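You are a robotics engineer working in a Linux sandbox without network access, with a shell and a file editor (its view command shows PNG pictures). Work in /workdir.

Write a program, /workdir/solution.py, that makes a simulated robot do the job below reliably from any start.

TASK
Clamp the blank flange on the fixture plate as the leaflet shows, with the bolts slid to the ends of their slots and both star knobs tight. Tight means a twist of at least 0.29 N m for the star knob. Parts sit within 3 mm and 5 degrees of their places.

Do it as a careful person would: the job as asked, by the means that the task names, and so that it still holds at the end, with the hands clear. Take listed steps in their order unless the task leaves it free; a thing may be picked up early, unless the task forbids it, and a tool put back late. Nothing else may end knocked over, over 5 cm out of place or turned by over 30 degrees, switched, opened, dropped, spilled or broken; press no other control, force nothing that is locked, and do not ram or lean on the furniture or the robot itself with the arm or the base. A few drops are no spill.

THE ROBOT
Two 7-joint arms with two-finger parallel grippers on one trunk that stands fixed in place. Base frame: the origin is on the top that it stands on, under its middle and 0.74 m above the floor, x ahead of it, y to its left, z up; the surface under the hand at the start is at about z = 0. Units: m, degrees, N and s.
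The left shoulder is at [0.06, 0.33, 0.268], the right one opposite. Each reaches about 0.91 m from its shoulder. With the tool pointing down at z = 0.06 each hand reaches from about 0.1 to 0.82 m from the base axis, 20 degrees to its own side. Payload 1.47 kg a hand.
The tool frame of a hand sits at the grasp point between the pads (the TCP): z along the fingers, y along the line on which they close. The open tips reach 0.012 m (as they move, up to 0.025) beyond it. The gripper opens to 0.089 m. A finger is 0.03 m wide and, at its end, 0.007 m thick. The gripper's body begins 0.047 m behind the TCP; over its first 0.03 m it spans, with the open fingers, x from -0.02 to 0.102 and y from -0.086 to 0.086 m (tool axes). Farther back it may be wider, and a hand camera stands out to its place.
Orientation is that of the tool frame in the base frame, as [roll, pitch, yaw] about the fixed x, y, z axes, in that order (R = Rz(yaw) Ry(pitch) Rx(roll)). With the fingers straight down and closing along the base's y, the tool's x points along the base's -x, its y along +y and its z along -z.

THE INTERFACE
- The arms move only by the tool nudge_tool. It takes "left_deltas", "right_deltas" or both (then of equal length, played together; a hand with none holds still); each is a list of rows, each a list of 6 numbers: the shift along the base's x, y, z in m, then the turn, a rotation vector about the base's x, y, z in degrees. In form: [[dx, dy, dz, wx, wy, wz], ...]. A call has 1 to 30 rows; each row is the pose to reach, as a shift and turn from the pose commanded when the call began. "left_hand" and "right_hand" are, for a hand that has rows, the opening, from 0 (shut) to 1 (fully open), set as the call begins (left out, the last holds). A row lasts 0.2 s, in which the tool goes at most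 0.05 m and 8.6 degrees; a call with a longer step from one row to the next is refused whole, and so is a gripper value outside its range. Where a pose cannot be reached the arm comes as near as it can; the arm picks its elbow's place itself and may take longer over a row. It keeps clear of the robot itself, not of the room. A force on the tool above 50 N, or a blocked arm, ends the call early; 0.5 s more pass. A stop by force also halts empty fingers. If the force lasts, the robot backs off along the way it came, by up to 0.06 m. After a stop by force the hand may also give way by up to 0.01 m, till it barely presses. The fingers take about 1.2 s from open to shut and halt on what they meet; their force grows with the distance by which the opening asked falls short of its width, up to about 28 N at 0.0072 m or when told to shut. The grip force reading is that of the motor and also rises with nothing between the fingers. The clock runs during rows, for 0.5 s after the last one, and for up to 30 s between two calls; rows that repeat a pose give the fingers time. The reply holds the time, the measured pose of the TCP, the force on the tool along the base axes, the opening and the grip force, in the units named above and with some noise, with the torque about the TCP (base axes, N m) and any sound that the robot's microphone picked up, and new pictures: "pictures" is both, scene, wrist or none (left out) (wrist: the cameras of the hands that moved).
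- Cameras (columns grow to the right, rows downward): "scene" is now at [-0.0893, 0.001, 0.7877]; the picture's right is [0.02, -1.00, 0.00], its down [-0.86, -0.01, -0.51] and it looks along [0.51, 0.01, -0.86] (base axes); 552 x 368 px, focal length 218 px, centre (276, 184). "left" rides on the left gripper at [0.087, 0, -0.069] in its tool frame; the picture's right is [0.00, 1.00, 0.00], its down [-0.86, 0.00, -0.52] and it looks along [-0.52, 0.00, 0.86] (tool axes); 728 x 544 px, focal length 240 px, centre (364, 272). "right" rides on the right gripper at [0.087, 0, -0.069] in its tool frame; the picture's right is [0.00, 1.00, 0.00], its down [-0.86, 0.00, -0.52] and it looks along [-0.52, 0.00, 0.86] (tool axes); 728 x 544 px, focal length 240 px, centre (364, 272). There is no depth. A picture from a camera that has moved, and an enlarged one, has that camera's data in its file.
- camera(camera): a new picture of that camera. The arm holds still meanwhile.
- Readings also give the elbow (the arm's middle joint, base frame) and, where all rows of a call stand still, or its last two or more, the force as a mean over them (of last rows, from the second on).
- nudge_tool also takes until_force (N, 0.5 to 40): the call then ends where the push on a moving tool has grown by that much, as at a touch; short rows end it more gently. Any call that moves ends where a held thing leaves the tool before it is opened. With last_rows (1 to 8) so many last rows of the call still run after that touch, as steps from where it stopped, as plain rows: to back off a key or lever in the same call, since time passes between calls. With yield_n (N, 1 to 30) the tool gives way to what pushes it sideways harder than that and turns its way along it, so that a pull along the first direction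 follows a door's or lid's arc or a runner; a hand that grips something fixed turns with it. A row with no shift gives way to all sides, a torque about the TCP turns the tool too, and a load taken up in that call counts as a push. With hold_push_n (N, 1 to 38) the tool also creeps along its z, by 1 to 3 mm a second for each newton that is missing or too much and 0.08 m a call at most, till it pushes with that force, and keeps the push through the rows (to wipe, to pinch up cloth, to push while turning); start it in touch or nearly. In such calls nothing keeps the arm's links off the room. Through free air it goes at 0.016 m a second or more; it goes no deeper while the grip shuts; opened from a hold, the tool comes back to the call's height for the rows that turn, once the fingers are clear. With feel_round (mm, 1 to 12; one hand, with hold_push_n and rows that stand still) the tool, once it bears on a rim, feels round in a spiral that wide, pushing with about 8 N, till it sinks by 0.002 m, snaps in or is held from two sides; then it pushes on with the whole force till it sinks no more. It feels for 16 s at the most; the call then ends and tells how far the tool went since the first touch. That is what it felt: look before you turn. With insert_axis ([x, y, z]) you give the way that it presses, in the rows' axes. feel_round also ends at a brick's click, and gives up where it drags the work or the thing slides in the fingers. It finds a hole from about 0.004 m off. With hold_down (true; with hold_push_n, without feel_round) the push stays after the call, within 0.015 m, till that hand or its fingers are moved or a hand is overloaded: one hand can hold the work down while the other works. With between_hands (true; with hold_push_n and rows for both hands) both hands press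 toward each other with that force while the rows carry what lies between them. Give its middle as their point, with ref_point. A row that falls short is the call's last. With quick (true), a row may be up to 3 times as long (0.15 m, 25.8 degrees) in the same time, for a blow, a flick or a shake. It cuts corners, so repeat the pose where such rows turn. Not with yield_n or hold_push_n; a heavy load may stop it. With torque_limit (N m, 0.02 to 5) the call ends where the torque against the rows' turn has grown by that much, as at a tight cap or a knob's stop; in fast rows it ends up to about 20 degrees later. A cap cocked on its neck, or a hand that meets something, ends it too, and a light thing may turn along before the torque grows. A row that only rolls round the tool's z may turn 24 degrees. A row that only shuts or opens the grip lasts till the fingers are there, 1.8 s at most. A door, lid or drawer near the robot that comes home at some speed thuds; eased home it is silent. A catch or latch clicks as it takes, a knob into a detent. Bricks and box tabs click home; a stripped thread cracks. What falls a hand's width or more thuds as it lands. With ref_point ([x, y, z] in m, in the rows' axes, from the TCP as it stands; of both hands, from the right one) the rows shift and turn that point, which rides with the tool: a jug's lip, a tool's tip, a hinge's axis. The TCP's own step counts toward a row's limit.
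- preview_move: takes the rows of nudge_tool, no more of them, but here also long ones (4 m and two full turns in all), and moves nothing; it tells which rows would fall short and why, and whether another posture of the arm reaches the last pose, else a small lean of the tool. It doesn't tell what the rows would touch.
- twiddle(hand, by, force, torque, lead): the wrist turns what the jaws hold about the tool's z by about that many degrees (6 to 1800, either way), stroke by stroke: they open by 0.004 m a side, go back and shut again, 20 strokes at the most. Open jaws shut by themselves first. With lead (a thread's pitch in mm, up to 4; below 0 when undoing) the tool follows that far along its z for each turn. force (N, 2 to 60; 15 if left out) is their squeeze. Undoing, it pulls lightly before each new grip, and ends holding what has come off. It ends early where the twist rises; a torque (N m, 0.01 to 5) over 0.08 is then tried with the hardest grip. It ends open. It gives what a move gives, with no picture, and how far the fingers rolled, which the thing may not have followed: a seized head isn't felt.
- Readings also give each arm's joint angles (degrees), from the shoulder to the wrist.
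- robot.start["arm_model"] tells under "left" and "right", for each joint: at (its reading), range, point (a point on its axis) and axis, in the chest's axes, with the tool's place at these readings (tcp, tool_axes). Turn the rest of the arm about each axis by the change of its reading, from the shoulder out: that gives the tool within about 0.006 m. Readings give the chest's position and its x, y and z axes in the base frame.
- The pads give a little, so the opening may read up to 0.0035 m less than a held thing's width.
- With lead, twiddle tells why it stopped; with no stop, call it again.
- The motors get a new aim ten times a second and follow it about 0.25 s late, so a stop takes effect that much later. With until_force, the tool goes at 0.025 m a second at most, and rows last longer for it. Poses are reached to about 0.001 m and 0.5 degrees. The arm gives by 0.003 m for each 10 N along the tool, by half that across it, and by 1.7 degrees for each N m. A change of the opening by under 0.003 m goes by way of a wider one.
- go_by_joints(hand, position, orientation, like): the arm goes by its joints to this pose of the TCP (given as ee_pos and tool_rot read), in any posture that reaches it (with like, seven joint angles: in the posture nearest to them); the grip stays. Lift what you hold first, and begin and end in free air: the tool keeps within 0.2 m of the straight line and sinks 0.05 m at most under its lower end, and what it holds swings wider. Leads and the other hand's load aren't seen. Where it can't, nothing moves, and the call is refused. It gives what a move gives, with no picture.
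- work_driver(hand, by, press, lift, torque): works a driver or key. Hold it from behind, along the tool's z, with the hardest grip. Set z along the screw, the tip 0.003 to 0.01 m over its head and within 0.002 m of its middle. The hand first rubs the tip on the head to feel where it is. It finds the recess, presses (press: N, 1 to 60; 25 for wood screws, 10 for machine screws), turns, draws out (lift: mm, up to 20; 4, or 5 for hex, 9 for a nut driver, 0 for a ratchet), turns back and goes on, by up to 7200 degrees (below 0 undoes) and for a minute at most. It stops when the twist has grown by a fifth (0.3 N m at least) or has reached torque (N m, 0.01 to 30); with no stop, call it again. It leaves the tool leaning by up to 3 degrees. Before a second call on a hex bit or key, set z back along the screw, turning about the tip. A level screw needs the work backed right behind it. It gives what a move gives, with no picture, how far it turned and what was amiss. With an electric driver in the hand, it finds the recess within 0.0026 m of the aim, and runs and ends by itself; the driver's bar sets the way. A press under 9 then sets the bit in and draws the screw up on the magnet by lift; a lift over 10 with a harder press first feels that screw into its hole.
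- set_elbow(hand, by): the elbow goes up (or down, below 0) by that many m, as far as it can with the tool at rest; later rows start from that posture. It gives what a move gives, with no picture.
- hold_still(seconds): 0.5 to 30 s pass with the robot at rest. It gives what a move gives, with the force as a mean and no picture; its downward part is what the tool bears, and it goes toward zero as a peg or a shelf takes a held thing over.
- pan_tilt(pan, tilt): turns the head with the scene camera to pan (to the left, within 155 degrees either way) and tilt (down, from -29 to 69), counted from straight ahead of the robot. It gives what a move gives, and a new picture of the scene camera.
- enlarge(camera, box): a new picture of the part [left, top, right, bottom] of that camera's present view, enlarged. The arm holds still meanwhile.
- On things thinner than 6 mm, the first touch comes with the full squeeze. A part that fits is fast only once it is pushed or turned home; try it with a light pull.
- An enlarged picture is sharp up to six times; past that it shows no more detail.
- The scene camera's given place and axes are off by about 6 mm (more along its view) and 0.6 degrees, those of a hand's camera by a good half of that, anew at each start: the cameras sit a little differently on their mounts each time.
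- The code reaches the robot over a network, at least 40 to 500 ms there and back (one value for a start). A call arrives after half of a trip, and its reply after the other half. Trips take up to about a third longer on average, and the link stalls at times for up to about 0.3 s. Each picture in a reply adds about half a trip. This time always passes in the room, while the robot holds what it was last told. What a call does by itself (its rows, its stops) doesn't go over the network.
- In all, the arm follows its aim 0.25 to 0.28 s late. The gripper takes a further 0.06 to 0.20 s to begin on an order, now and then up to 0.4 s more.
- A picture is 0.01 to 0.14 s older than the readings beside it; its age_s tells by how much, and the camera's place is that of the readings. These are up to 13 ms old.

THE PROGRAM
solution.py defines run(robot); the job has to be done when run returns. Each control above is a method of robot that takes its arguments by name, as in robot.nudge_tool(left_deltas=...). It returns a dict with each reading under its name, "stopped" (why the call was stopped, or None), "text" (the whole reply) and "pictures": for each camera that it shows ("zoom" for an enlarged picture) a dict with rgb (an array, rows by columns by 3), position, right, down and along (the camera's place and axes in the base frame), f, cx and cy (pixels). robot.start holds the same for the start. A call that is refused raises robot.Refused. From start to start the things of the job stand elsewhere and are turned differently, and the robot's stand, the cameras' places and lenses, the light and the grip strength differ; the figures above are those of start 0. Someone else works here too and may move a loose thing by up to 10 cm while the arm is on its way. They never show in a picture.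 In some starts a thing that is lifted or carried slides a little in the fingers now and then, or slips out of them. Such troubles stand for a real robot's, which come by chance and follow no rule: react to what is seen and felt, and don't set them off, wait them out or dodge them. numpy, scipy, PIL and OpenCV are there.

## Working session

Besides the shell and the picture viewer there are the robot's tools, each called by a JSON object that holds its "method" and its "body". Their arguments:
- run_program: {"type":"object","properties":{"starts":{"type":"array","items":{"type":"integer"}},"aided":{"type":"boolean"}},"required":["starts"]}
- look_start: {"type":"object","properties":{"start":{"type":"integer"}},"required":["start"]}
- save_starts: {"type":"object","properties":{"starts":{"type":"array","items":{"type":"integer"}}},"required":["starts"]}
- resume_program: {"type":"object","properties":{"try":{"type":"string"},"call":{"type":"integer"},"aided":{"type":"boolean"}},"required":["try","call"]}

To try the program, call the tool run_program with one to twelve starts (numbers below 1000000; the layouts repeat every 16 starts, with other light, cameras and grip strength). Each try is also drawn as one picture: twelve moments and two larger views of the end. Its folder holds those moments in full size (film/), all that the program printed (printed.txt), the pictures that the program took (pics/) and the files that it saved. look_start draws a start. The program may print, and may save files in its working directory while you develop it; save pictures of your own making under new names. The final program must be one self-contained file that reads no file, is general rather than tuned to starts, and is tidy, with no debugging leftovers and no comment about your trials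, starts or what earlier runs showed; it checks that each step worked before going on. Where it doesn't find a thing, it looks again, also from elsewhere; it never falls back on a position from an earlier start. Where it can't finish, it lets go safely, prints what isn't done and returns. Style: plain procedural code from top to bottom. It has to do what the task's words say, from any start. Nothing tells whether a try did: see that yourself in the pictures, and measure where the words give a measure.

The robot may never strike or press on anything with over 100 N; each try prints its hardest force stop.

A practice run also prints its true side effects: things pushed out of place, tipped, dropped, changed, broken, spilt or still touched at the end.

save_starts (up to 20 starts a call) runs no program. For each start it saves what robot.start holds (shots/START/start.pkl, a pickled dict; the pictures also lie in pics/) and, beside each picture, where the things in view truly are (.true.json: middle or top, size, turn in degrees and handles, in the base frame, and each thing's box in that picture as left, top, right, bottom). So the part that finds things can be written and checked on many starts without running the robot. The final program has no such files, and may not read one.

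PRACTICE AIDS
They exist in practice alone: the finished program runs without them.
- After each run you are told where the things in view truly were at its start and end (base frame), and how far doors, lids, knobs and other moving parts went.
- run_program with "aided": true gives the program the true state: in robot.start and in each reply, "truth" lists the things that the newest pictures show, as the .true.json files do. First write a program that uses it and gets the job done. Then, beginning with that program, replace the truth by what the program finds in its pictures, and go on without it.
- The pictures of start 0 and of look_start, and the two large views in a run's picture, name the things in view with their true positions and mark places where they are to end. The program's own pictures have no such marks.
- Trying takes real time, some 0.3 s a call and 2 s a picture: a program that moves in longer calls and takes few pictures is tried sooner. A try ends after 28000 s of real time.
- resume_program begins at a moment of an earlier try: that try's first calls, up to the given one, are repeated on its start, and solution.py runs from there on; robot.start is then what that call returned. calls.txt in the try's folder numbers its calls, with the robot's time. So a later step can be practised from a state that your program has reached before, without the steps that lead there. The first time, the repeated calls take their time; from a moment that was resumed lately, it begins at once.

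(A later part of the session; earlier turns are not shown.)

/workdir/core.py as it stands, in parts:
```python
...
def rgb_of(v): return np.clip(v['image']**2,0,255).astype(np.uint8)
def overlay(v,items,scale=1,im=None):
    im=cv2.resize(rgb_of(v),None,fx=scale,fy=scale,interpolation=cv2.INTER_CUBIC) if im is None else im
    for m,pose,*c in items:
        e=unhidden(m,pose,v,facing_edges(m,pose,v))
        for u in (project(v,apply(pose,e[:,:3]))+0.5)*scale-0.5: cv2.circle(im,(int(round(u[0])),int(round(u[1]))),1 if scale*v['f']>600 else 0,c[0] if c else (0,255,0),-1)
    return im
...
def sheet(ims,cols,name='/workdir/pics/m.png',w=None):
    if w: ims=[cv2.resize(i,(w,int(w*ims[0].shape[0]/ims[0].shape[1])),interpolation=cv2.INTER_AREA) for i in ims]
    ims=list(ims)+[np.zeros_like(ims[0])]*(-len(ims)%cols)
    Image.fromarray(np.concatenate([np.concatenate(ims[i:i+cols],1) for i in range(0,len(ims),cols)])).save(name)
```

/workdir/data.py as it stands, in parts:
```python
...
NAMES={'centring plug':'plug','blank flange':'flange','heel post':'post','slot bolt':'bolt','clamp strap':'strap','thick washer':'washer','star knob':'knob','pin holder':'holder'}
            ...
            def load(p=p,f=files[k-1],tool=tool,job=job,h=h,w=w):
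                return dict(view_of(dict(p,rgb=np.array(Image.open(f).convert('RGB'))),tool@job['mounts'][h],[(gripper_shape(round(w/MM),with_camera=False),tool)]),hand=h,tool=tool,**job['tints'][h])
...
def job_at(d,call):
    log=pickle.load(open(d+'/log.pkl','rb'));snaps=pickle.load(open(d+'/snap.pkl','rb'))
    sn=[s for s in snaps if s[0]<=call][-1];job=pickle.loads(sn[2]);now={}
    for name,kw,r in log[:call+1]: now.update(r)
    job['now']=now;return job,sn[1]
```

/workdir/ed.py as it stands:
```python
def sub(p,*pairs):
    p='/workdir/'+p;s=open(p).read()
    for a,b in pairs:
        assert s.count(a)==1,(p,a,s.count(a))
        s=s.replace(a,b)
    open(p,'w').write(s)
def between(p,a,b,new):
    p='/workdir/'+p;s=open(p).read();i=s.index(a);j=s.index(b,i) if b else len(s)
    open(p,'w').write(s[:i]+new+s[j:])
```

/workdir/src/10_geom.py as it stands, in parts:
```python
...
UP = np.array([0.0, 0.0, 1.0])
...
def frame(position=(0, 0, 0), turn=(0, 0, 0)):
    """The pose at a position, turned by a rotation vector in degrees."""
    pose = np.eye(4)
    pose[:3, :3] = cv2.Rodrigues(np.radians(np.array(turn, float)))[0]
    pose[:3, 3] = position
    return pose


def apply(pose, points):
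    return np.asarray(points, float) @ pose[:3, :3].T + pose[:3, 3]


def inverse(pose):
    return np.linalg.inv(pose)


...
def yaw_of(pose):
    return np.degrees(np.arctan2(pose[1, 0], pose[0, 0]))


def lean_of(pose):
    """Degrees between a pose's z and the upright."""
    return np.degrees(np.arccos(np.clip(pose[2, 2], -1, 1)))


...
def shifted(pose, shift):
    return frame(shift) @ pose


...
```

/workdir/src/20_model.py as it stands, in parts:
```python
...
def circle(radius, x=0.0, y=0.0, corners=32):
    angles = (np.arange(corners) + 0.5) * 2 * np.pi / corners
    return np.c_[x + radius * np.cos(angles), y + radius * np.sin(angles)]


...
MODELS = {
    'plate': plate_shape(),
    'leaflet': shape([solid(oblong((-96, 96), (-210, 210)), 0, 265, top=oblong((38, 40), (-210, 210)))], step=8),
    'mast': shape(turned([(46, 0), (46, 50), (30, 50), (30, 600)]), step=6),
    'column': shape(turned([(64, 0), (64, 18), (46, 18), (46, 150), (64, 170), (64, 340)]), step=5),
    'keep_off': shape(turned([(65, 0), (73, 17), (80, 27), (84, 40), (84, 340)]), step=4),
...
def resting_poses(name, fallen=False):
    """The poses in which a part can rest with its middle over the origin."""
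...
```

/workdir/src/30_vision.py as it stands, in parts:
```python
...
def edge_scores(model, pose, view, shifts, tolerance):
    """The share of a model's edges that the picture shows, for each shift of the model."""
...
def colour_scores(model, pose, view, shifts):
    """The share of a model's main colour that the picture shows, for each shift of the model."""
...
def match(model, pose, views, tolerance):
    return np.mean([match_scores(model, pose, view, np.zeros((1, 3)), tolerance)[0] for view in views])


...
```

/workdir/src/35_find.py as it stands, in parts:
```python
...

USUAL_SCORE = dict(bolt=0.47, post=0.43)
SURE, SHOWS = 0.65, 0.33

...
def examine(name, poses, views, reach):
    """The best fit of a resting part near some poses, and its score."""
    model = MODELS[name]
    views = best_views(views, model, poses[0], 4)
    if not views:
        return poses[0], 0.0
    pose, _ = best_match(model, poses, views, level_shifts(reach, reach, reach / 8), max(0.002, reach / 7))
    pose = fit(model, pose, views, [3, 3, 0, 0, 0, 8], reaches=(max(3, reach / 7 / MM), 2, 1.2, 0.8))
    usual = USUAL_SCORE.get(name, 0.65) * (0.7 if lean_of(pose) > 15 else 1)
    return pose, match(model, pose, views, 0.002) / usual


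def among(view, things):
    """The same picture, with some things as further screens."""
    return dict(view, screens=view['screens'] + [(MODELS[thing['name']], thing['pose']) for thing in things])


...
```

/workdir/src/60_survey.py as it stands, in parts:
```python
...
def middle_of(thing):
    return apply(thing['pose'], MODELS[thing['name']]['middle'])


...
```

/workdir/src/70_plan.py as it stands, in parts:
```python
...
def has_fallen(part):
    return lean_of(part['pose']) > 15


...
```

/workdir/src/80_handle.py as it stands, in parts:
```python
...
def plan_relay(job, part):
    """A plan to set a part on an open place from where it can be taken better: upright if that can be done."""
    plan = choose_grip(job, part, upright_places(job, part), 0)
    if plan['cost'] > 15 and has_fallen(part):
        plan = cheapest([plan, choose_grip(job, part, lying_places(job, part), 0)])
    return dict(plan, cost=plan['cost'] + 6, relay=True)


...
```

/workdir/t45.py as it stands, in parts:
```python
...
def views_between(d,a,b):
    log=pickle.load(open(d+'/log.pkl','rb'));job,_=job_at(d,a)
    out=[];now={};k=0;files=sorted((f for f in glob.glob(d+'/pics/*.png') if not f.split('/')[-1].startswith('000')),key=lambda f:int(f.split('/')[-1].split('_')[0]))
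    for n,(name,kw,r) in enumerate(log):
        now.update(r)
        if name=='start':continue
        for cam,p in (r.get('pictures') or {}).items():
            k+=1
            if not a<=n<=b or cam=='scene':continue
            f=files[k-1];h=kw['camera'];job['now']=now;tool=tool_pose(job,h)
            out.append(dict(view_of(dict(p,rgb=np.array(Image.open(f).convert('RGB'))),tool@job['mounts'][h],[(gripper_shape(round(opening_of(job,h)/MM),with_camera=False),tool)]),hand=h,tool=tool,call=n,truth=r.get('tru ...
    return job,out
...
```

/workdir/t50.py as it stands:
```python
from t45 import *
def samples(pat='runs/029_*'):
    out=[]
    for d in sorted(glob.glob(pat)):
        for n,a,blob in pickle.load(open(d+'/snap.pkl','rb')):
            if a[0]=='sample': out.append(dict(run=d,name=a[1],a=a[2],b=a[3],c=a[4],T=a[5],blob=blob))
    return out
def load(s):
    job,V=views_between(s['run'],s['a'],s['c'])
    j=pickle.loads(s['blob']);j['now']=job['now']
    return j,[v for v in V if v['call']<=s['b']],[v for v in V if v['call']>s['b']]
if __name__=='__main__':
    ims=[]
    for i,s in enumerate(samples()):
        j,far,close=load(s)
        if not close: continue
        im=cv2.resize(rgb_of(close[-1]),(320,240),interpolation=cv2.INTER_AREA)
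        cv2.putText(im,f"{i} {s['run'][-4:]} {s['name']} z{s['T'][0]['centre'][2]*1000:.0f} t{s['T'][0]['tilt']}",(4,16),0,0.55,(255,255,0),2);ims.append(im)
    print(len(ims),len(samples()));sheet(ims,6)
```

```bash
cd /workdir; export OMP_NUM_THREADS=1; cat data.py; cat > t53.py <<'E'
from t45 import *
import re
rows=[]
for d in sorted(glob.glob('runs/02[4-9]_start*')):
    try: log=pickle.load(open(d+'/log.pkl','rb'))
    except Exception: continue
    for line in open(d+'/debug.txt'):
        m=re.match(r'\[(\d+)\] detect (\w+)\(([-\d.]+),([-\d.]+),(\d+)\) ([\d.]+)$',line)
        if not m or m[5]=='0': continue
        n,name=int(m[1]),m[2]
        if name=='knob' and d.endswith('3010') and n>750: continue
        calls=[k for k in range(n+1,min(n+14,len(log))) if log[k][0]=='enlarge'][:2]
        if not calls: continue
        try: job,V=views_between(d,calls[0],calls[-1])
        except Exception as e: print(d,n,e);continue
        c=np.array([float(m[3]),float(m[4]),0])
        T=[t for v in V for t in v['truth'] or [] if NAMES.get(t['name'])==name and t['tilt']>30 and np.linalg.norm((t['centre']-c)[:2])<0.045]
        known=[t for t in job['things'] if not(t['name']==name and T and t is not None and not any(t is s for s in job['seated'].values()))]
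        V=[among(v,known) for v in V]
        model=MODELS[name]
        if T: c=np.array(T[0]['centre'])*[1,1,0];poses=[shifted(p,c) for p in resting_poses(name,True)]
        else: poses=[shifted(p,c-p[:3,3]*[1,1,0]) for p in resting_poses(name,True) if abs(lean_of(p)-float(m[5]))<5]
        pose,s=examine(name,poses,V,0.008)
        z=np.zeros((1,3))
        e=[np.mean([edge_scores(model,pose,v,z,t)[0] for v in V]) for t in (0.002,0.0008)]
        col=np.mean([colour_scores(model,pose,v,z)[0] for v in V])
        print(d[5:],n,name,m[5],'TRUE ' if T else 'false',f'far {m[6]} close {s:.2f} edges {e[0]:.2f} {e[1]:.2f} colour {col:.2f}',[f'{edge_scores(model,pose,v,z,0.0008)[0]:.2f}' for v in V],flush=True)
        v=V[0];rows.append(cv2.putText(cv2.resize(overlay(v,[(model,pose)],1),(300,224),interpolation=cv2.INTER_AREA),f"{d[-4:]} {n} {name} {'T' if T else 'F'}",(4,16),0,0.5,(255,255,0),2))
sheet(rows,6)
E
time python3 t53.py
```

```text
from core import *
def run_views(d):
    """views (nominal mounts), scene view and truth from a dev run folder"""
    log=pickle.load(open(d+'/log.pkl','rb'));files=sorted(f for f in glob.glob(d+'/pics/*.png') if not f.split('/')[-1].startswith('000'))
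    now={};views=[];truth={};scene=None;k=0
    for n,(name,kw,r) in enumerate(log):
        now.update(r)
        for t in r.get('truth') or []: truth.setdefault((t['name'],tuple(np.round(t['centre'],2))),t)
        if name=='start':start=r;continue
        for cam,p in (r.get('pictures') or {}).items():
            p=dict(p,rgb=np.array(Image.open(files[k]).convert('RGB')));k+=1
            if cam=='scene': scene=scene_view(p);continue
            h=kw.get('camera',cam);job=dict(now=now);tool=tool_pose(job,h)
            v=dict(view_of(p,tool@MOUNT,[(gripper_shape(round(opening_of(job,h)/MM),with_camera=False),tool)]),hand=h,tool=tool,call=n,truth=r.get('truth'),file=files[k-1])
            views.append(v)
    return dict(views=views,scene=scene,truth=list(truth.values()),start=start,log=log)
RUNS=sorted(glob.glob('/workdir/runs/01[56]_start*'),key=lambda d:int(d.split('start')[1]))
NAMES={'centring plug':'plug','blank flange':'flange','heel post':'post','slot bolt':'bolt','clamp strap':'strap','thick washer':'washer','star knob':'knob','pin holder':'holder'}
def true_things(truth):
    out=[]
    for t in truth:
        if t['name'] in NAMES:
            n=NAMES[t['name']];out.append(dict(name=n,pose=frame((*t['centre'][:2],0),(0,0,t['yaw']+{'strap':180,'holder':90}.get(n,0)))))
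    return out
def printed_poses(d):
    out=[]
    for l in open(d+'/printed.txt').read().split('\n')[:2]:
        txt=l.replace('[',' ').replace(']',' ').split();out.append(frame([float(x) for x in txt[1:4]],(0,0,float(txt[4]))))
    return out
def calibrated(d):
    D=run_views(d);P,M,leaf=pickle.load(open('/workdir/cal16.pkl','rb'))[d]
    for v in D['views']: v['pose']=v['tool']@M[v['hand']]
    arms={h:arm_model(D['start'],h) for h in HANDS}
    D['fixed']=[dict(name='mast',pose=frame())]+[dict(name='column',pose=frame(a['shoulder']*[1,1,0])) for a in arms.values()]+[dict(name='plate',pose=P),dict(name='leaflet',pose=leaf)]
    D['true']=true_things(D['truth']);D['plate']=P;D['arms']=arms;D['mounts']=M
    return D
def zooms(d):
    """all enlarged hand views of a full dev run, with calibrated mounts; each with the nearest true part to the picture's middle"""
    log=pickle.load(open(d+'/log.pkl','rb'));snaps=pickle.load(open(d+'/snap.pkl','rb'))
    files=sorted(f for f in glob.glob(d+'/pics/*.png') if not f.split('/')[-1].startswith('000'))
    now={};k=0;out=[]
    for n,(name,kw,r) in enumerate(log):
        now.update(r)
        if name=='start':continue
        for cam,p in (r.get('pictures') or {}).items():
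            k+=1
            if cam!='zoom' or n<=snaps[0][0]:continue
            sn=[s for s in snaps if s[0]<n][-1];job=pickle.loads(sn[2]);job['now']=now
            h=kw['camera'];tool=tool_pose(job,h);w=opening_of(job,h)
            def load(p=p,f=files[k-1],tool=tool,job=job,h=h,w=w):
                return dict(view_of(dict(p,rgb=np.array(Image.open(f).convert('RGB'))),tool@job['mounts'][h],[(gripper_shape(round(w/MM),with_camera=False),tool)]),hand=h,tool=tool,**job['tints'][h])
            part=sn[1][0];T=[t for t in r.get('truth') or [] if NAMES.get(t['name'])==part]
            if not T:continue
            t=min(T,key=lambda t:np.linalg.norm(t['centre']-tool[:3,3]))
            if np.linalg.norm(t['centre']-tool[:3,3])>0.15:continue
            pose=frame(t['centre'],(0,0,t['yaw']+180*(part=='strap')))@frame(-MODELS[part]['middle'])
            kind='held' if w<width_of(part)+0.004 else 'seat' if pose[2,3]>0.006 else 'rest'
            things=[x for x in job['things'] if x['name']!=part or any(x is y for y in job['seated'].values())]
            out.append(dict(run=d,call=n,name=part,side=sn[1][1],kind=kind,pose=pose,tilt=t['tilt'],load=load,tool=tool,things=things,job=job,file=files[k-1]))
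    return out
def job_at(d,call):
    log=pickle.load(open(d+'/log.pkl','rb'));snaps=pickle.load(open(d+'/snap.pkl','rb'))
    sn=[s for s in snaps if s[0]<=call][-1];job=pickle.loads(sn[2]);now={}
    for name,kw,r in log[:call+1]: now.update(r)
    job['now']=now;return job,sn[1]
024_start272 73 bolt 95 TRUE  far 1.05 close 0.00 edges 0.00 0.00 colour 0.00 ['0.00', '0.00']
024_start272 180 post 90 TRUE  far 0.62 close 1.18 edges 0.39 0.43 colour 0.89 ['0.35', '0.52']
024_start272 306 plug 90 TRUE  far 0.83 close 1.71 edges 0.80 0.84 colour 0.97 ['0.84']
024_start272 487 washer 90 false far 0.51 close 0.63 edges 0.49 0.25 colour 0.45 ['0.36', '0.14']
024_start274 187 post 90 TRUE  far 0.73 close 0.00 edges 0.00 0.00 colour 0.00 ['0.00', '0.00']
024_start278 202 plug 90 TRUE  far 0.83 close 1.03 edges 0.48 0.48 colour 0.91 ['0.87', '0.09']
024_start278 345 washer 90 false far 0.62 close 0.50 edges 0.51 0.36 colour 0.25 ['0.44', '0.28']
024_start278 378 washer 90 false far 0.36 close 0.86 edges 0.21 0.15 colour 0.46 ['0.29', '0.00']
024_start280 76 bolt 95 TRUE  far 1.03 close 0.00 edges 0.00 0.00 colour 0.00 ['0.00', '0.00']
024_start280 193 post 90 TRUE  far 0.58 close 1.03 edges 0.34 0.51 colour 0.88 ['0.46', '0.57']
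024_start280 336 plug 90 TRUE  far 0.83 close 0.98 edges 0.46 0.46 colour 0.90 ['0.84', '0.08']
024_start280 357 plug 90 TRUE  far 0.89 close 0.97 edges 0.46 0.43 colour 0.90 ['0.84', '0.03']
024_start280 521 washer 90 false far 0.64 close 0.73 edges 0.44 0.32 colour 0.49 ['0.12', '0.52']
024_start280 578 washer 90 false far 0.53 close 0.76 edges 0.50 0.39 colour 0.56 ['0.20', '0.58']
027_start1031 147 post 90 TRUE  far 0.55 close 1.15 edges 0.41 0.52 colour 0.79 ['0.52', '0.52']
027_start1034 144 post 90 TRUE  far 0.61 close 1.08 edges 0.38 0.42 colour 0.82 ['0.52', '0.32']
027_start1037 131 post 90 TRUE  far 0.66 close 0.00 edges 0.00 0.00 colour 0.00 ['0.00', '0.00']
027_start1037 208 post 90 TRUE  far 0.53 close 0.88 edges 0.32 0.50 colour 0.76 ['0.42', '0.58']
027_start1037 241 post 90 TRUE  far 0.56 close 0.82 edges 0.30 0.51 colour 0.75 ['0.42', '0.59']
027_start1037 288 post 90 TRUE  far 0.66 close 1.60 edges 0.60 0.63 colour 0.73 ['0.63']
027_start1037 350 post 90 TRUE  far 0.79 close 0.77 edges 0.38 0.35 colour 0.44 ['0.48', '0.22']
028_start2057 144 post 90 TRUE  far 1.17 close 1.16 edges 0.38 0.58 colour 0.89 ['0.67', '0.49']
029_start3008 734 knob 58 TRUE  far 0.40 close 1.08 edges 0.49 0.54 colour 1.00 ['0.55', '0.52']
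029_start3008 810 knob 58 TRUE  far 0.36 close 1.13 edges 0.51 0.54 colour 1.00 ['0.56', '0.53']
029_start3010 590 washer 90 false far 1.58 close 0.02 edges 0.03 0.01 colour 0.00 ['0.01', '0.02']
029_start3010 740 knob 58 TRUE  far 0.77 close 1.43 edges 0.65 0.66 colour 1.00 ['0.57', '0.76']
029_start3013 481 washer 90 false far 0.59 close 0.76 edges 0.27 0.24 colour 0.42 ['-0.04', '0.53']
029_start3013 584 knob 180 TRUE  far 1.84 close 2.01 edges 0.92 0.84 colour 0.99 ['0.83', '0.85']
029_start3017 144 post 90 false far 0.77 close 0.00 edges 0.00 0.00 colour 0.00 ['0.00', '0.00']
029_start3017 576 washer 90 false far 0.68 close 0.86 edges 0.20 0.18 colour 0.49 ['0.36', '0.00']
029_start3017 661 knob 180 TRUE  far 1.75 close 1.99 edges 0.92 0.78 colour 0.98 ['0.76', '0.80']
029_start3019 405 knob 180 TRUE  far 1.64 close 1.89 edges 0.87 0.80 colour 0.98 ['0.82', '0.78']
029_start3019 493 washer 90 false far 0.67 close 0.84 edges 0.20 0.18 colour 0.48 ['0.36', '0.00']
029_start3019 531 washer 90 false far 0.74 close 0.54 edges 0.33 0.31 colour 0.51 ['0.21', '0.41']
029_start3019 569 washer 90 false far 0.78 close 0.90 edges 0.49 0.31 colour 0.86 ['0.15', '0.47']
029_start3020 418 washer 90 false far 0.42 close 0.47 edges 0.29 0.22 colour 0.64 ['0.26', '0.17']
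029_start3020 470 washer 90 false far 0.42 close 0.51 edges 0.24 0.20 colour 0.96 ['0.20', '0.19']
029_start3020 503 washer 90 false far 0.56 close 0.53 edges 0.24 0.18 colour 0.99 ['0.18', '0.18']
029_start3020 552 washer 90 false far 0.54 close 0.43 edges 0.20 0.16 colour 0.99 ['0.13', '0.18']
029_start3022 423 washer 90 false far 0.73 close 0.94 edges 0.24 0.22 colour 0.48 ['0.43', '0.00']
029_start3022 487 washer 90 false far 0.77 close 0.38 edges 0.18 0.14 colour 0.49 ['0.28', '0.00']
029_start3022 523 washer 90 false far 0.75 close 0.63 edges 0.38 0.38 colour 0.66 ['0.43', '0.33']
029_start3022 542 washer 90 false far 1.15 close 0.86 edges 0.20 0.15 colour 0.57 ['0.30', '0.00']
029_start3022 565 washer 90 false far 1.20 close 0.93 edges 0.26 0.20 colour 0.38 ['0.39', '0.00']
029_start3022 608 knob 180 TRUE  far 1.79 close 2.01 edges 0.93 0.82 colour 0.97 ['0.83', '0.81']
029_start3023 268 strap 90 false far 0.45 close 0.84 edges 0.43 0.40 colour 0.85 ['0.49', '0.31']
029_start3023 391 washer 90 false far 0.63 close 0.43 edges 0.28 0.27 colour 0.56 ['0.30', '0.24']
029_start3023 410 washer 90 false far 1.02 close 0.52 edges 0.66 0.38 colour 0.15 ['0.38']
029_start3023 444 washer 90 false far 0.63 close 0.89 edges 0.24 0.21 colour 0.39 ['0.42', '0.00']
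029_start3023 482 knob 180 TRUE  far 1.79 close 1.97 edges 0.92 0.83 colour 0.97 ['0.84', '0.81']
real	1m38.311s
user	1m31.845s
sys	0m4.691s
```

View /workdir/pics/m.png

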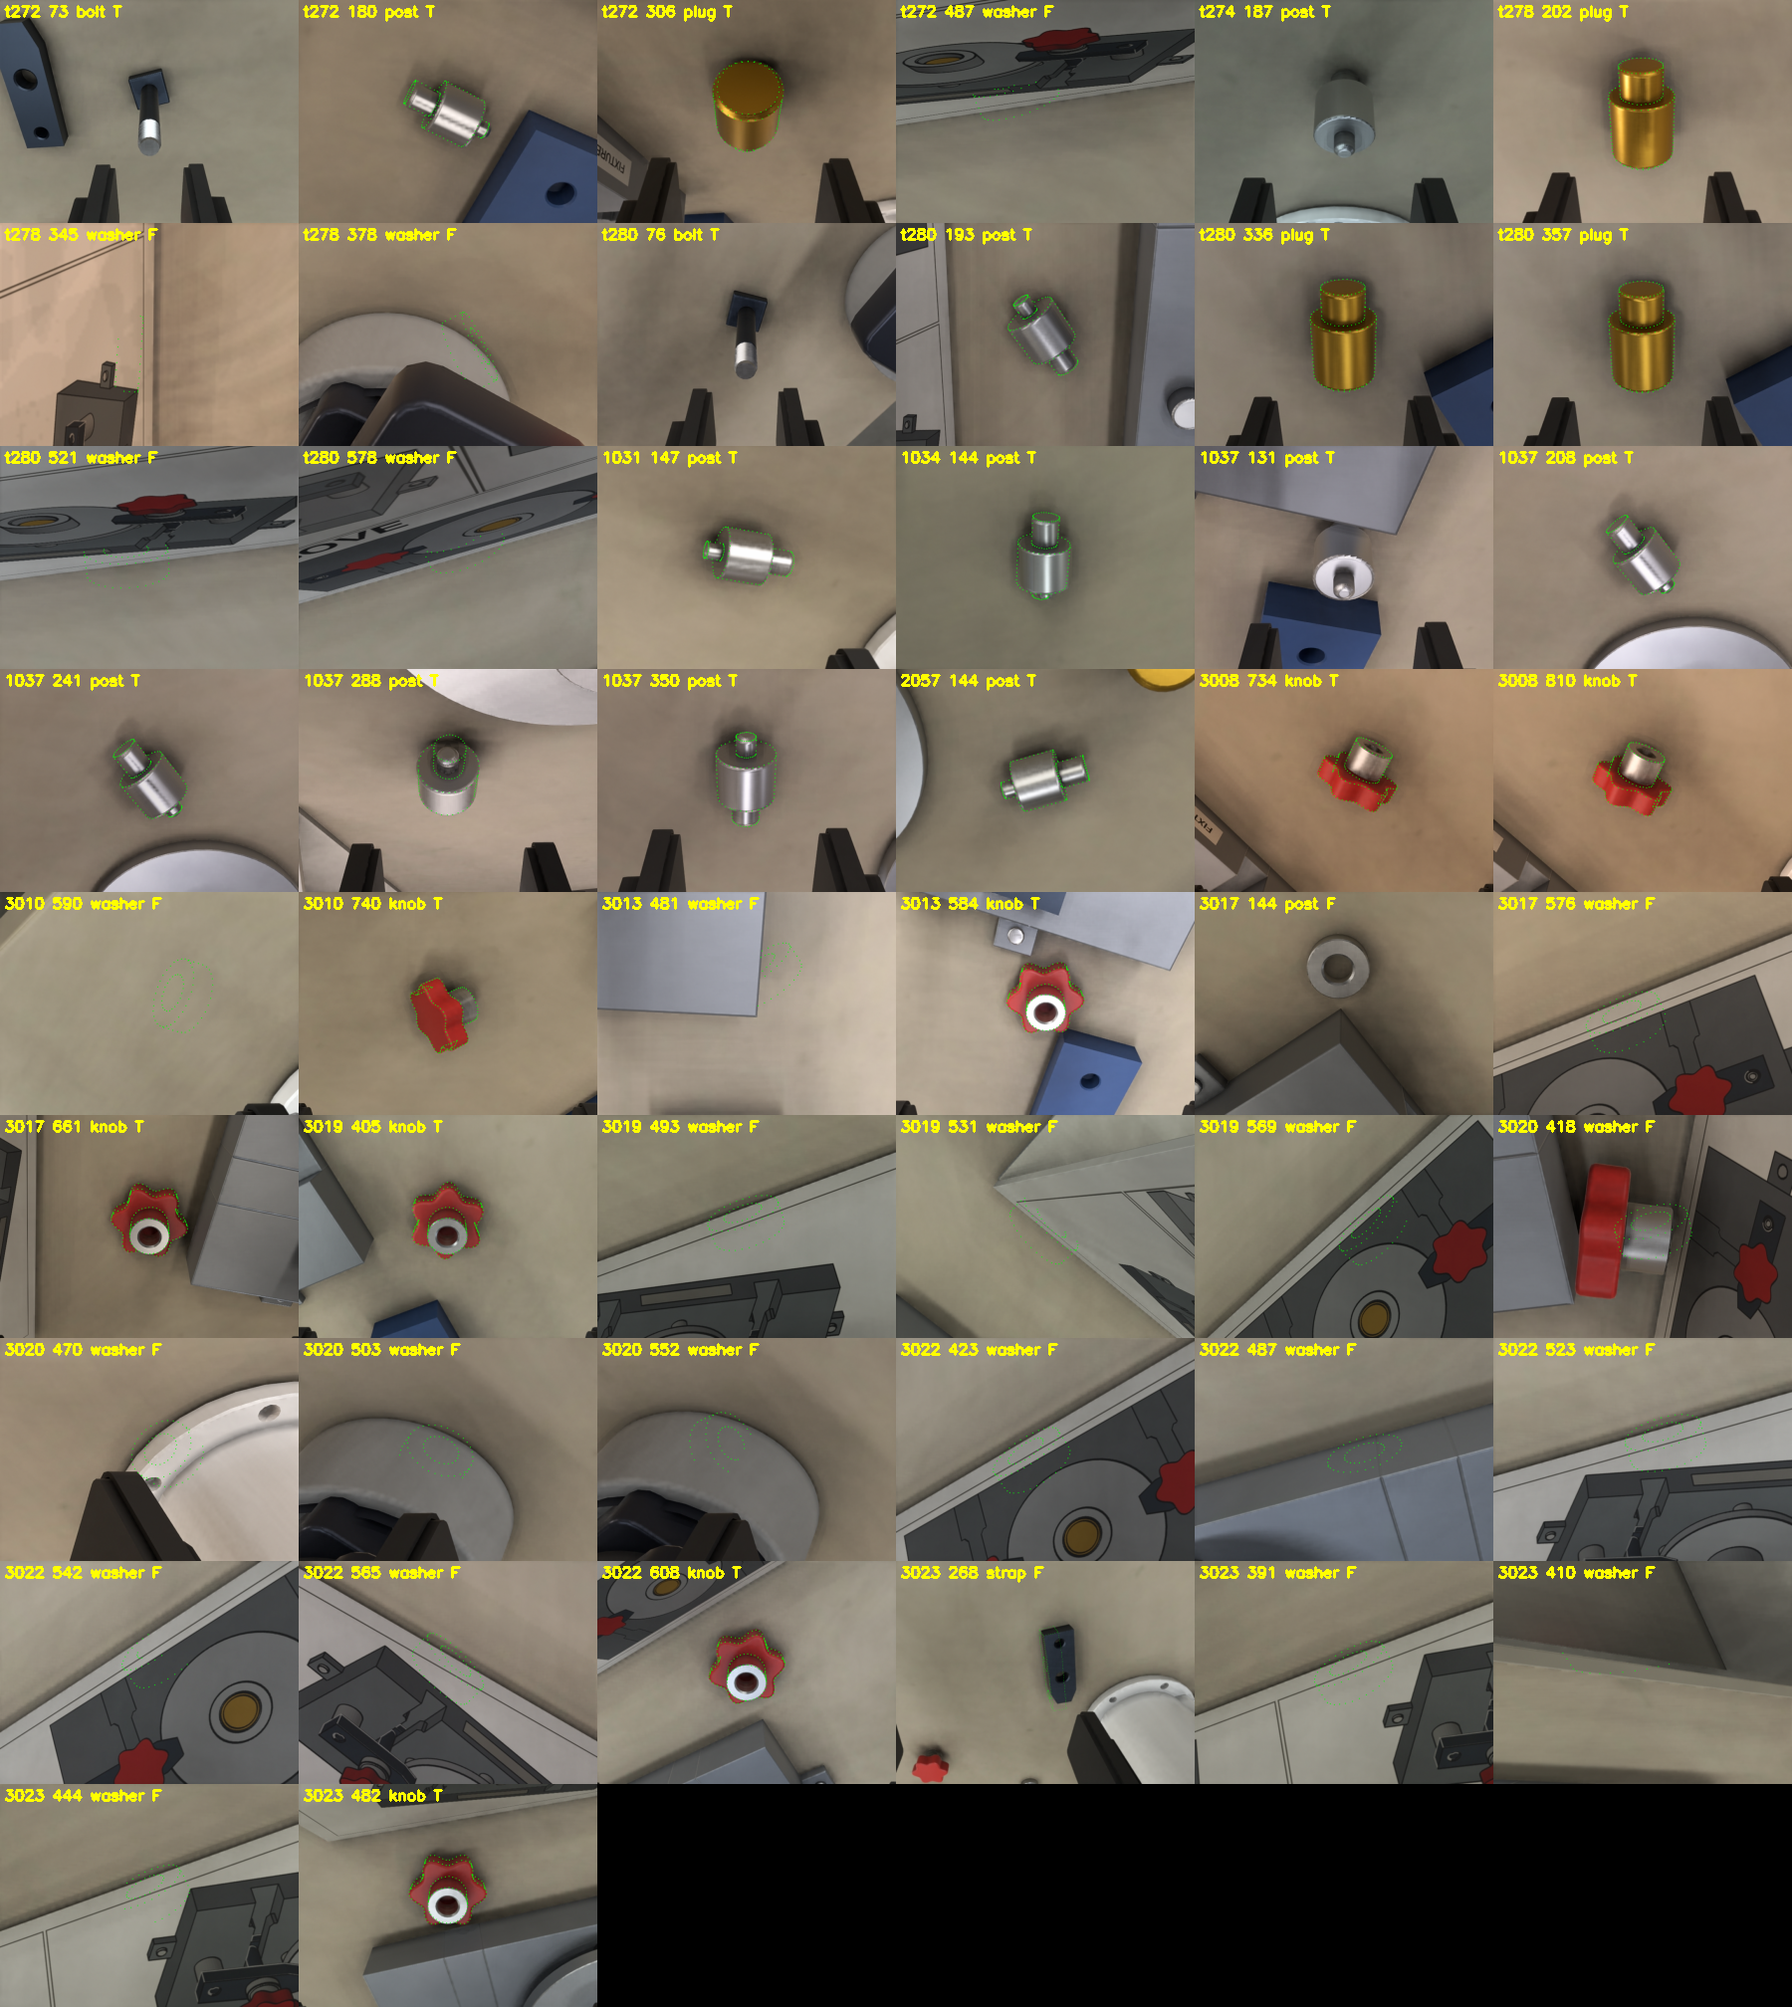

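```bash
cd /workdir; export OMP_NUM_THREADS=1; python3 - <<'E'
from ed import *
sub('src/35_find.py',("USUAL_SCORE = dict(bolt=0.47, post=0.43)\n","""# The match that a part usually reaches, upright and fallen, where that is not 0.65: shiny round
# parts show few of their edges, and a washer on its rim is easily taken for any straight line.
USUAL_SCORE = dict(bolt=(0.47, 0.47), post=(0.43, 0.3), washer=(0.65, 0.8), knob=(0.65, 0.55))
"""),("""    usual = USUAL_SCORE.get(name, 0.65) * (0.7 if lean_of(pose) > 15 else 1)
    return pose, match(model, pose, views, 0.002) / usual
""","""    upright, fallen = USUAL_SCORE.get(name, (0.65, 0.65))
    return pose, match(model, pose, views, 0.002) / (fallen if lean_of(pose) > 15 else upright)
"""))
E
cat > t54.py <<'E'
from t50 import *
S=samples();P=pickle.load(open('sample_poses.pkl','rb'))
def setup(i):
    s=S[i];j=pickle.loads(s['blob']);j['now']=job_at(s['run'],s['a'])[0]['now'];j['refused']=[]
    j['things']=[t for t in j['things'] if t['pose'][2,3]>-0.5 and not has_fallen(t)]
    pose=P[i]
    if S[i]['T'][0]['tilt']%180==0:
        m=apply(pose,MODELS[s['name']]['middle']);pose=frame(m,UP*yaw_of(pose))@frame(turn=(180*(lean_of(pose)>90),0,0))@frame(-MODELS[s['name']]['middle'])
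        pose=shifted(pose,UP*(S[i]['T'][0]['centre'][2]-m[2]))
    part=dict(name=s['name'],pose=pose);j['things'].append(part)
    return j,part
def show(p):
    if p['cost']==np.inf: return 'inf'
    g=p['grip'];return f"cost {p['cost']:.1f} {p['hand']} open {p['opening']*1000:.0f} pitch {180-lean_of(g):.0f} pick lean {180-lean_of(p['part']['pose']@g):.0f} place lean {180-lean_of(p['target']@g):.0f} to {lean_of(p['target']):.0f} tcp {(g[:3,3]*1000).round()}"
if __name__=='__main__':
  for i in (map(int,sys.argv[1:]) if sys.argv[1:] else range(32)):
    j,part=setup(i);t=time.time()
    print(i,part['name'],f"{lean_of(part['pose']):.0f}",(apply(inverse(j['plate']['pose']),middle_of(part))*1000).round(),show(plan_relay(j,part)),f'{time.time()-t:.0f}s',flush=True)
E
time python3 t54.py
```

```text
0 post 0 [-57. -71.  54.] cost 6.3 left open 38 pitch 0 pick lean 0 place lean 0 to 0 tcp [ 0.  0. 42.] 4s
1 flange 21 [-120.  -85.   37.] cost 6.7 left open 62 pitch 0 pick lean 21 place lean 0 to 0 tcp [-0. -0. 36.] 3s
2 strap 0 [ 59. -95.  41.] cost 7.1 right open 42 pitch 0 pick lean 0 place lean 0 to 0 tcp [-0. -0. 27.] 0s
3 washer 0 [101. 109.   4.] cost 7.2 left open 42 pitch 0 pick lean 0 place lean 0 to 0 tcp [ 0.  0. 27.] 2s
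4 knob 88 [-200.   62.   22.] cost 19.3 left open 59 pitch 30 pick lean 62 place lean 30 to 0 tcp [10. 17. 38.] 1s
5 strap 122 [ 16. 101.  58.] inf 0s
6 strap 20 [ 25. -75.  57.] inf 17s
7 washer 0 [-41. -98.  38.] cost 6.8 left open 42 pitch 0 pick lean 0 place lean 0 to 0 tcp [ 0.  0. 27.] 3s
8 knob 56 [ 99. 269.  18.] cost 14.2 left open 59 pitch 0 pick lean 56 place lean 0 to 0 tcp [-5.  9. 42.] 1s
9 strap 0 [-47. -25.  61.] cost 8.5 right open 42 pitch 0 pick lean 0 place lean 0 to 0 tcp [10.  0. 27.] 1s
10 strap 0 [ 43. -89.  41.] inf 9s
11 washer 0 [-40.   1.  58.] cost 7.2 right open 42 pitch 0 pick lean 0 place lean 0 to 0 tcp [-0.  0. 27.] 2s
12 knob 180 [-29. 202.  15.] inf 1s
13 post 89 [ 59. -34.  46.] cost 18.3 right open 38 pitch 60 pick lean 29 place lean 60 to 0 tcp [-16.   0.  33.] 8s
14 flange 23 [-112.  -31.   40.] cost 6.7 left open 62 pitch 0 pick lean 23 place lean 0 to 0 tcp [-0. -0. 36.] 2s
15 strap 0 [-52. -83.  41.] inf 5s
16 washer 0 [-40.   8.  58.] cost 7.1 right open 42 pitch 0 pick lean 0 place lean 0 to 0 tcp [ 0.  0. 27.] 3s
17 knob 180 [107. 129.  15.] inf 1s
18 strap 90 [ -25. -126.   46.] inf 0s
19 strap 0 [50. 81. 41.] inf 6s
20 knob 180 [-137.  162.   15.] inf 1s
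21 washer 0 [-125.  -84.    4.] cost 6.6 right open 42 pitch 0 pick lean 0 place lean 0 to 0 tcp [-0.  0. 27.] 3s
22 strap 91 [-45. -17.  68.] inf 0s
23 knob 89 [  96. -137.   22.] cost 24.6 right open 59 pitch 90 pick lean 27 place lean 27 to 89 tcp [-9. 16. 24.] 2s
24 washer 0 [ -73. -200.    4.] cost 8.1 right open 42 pitch 0 pick lean 0 place lean 0 to 0 tcp [ 0.  0. 27.] 6s
25 strap 0 [-131.  120.    7.] cost 10.0 left open 42 pitch 10 pick lean 10 place lean 10 to 0 tcp [ 4.  0. 30.] 1s
26 strap 0 [51. 99. 41.] cost 7.0 left open 42 pitch 0 pick lean 0 place lean 0 to 0 tcp [ 0.  0. 27.] 0s
27 washer 0 [-75. -42.  38.] cost 7.0 left open 42 pitch 0 pick lean 0 place lean 0 to 0 tcp [-0.  0. 27.] 2s
28 knob 180 [ 120. -166.   15.] inf 1s
29 strap 16 [-117.  -54.   21.] cost 8.3 right open 42 pitch 0 pick lean 16 place lean 0 to 0 tcp [ 0.  0. 27.] 1s
30 washer 44 [12. 49. 67.] cost 11.2 right open 42 pitch 0 pick lean 44 place lean 0 to 0 tcp [-10.   0.  27.] 30s
31 knob 180 [107.  89.  15.] inf 1s
real	2m2.116s
user	1m59.294s
sys	0m1.470s
```

```bash
cd /workdir; export OMP_NUM_THREADS=1; cat > t55.py <<'E'
from t54 import *
ims=[]
for i in (5,6,10,15,19,18,22,29):
    s=S[i];j,far,close=load(s)
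    im=cv2.resize(rgb_of(close[0]),(450,336),interpolation=cv2.INTER_AREA);cv2.putText(im,str(i),(4,20),0,0.7,(255,255,0),2);ims.append(im)
    j,part=setup(i);im=np.full((336,450,3),255,np.uint8);B=inverse(j['plate']['pose']);c=apply(B,middle_of(part))
    for t in j['things']:
        pts=apply(B@t['pose'],MODELS[t['name']]['edges'][:,:3])
        for p in pts:
            u=(int(225-(p[1]-c[1])*2200),int(168-(p[0]-c[0])*2200))
            if p[2]>0.03: cv2.circle(im,u,1,(255,0,0) if t is part else (0,0,0) if t['name']=='plate' else (0,0,255),-1)
    ims.append(im)
sheet(ims,4)
E
python3 t55.py
```

```text
(no output)
```

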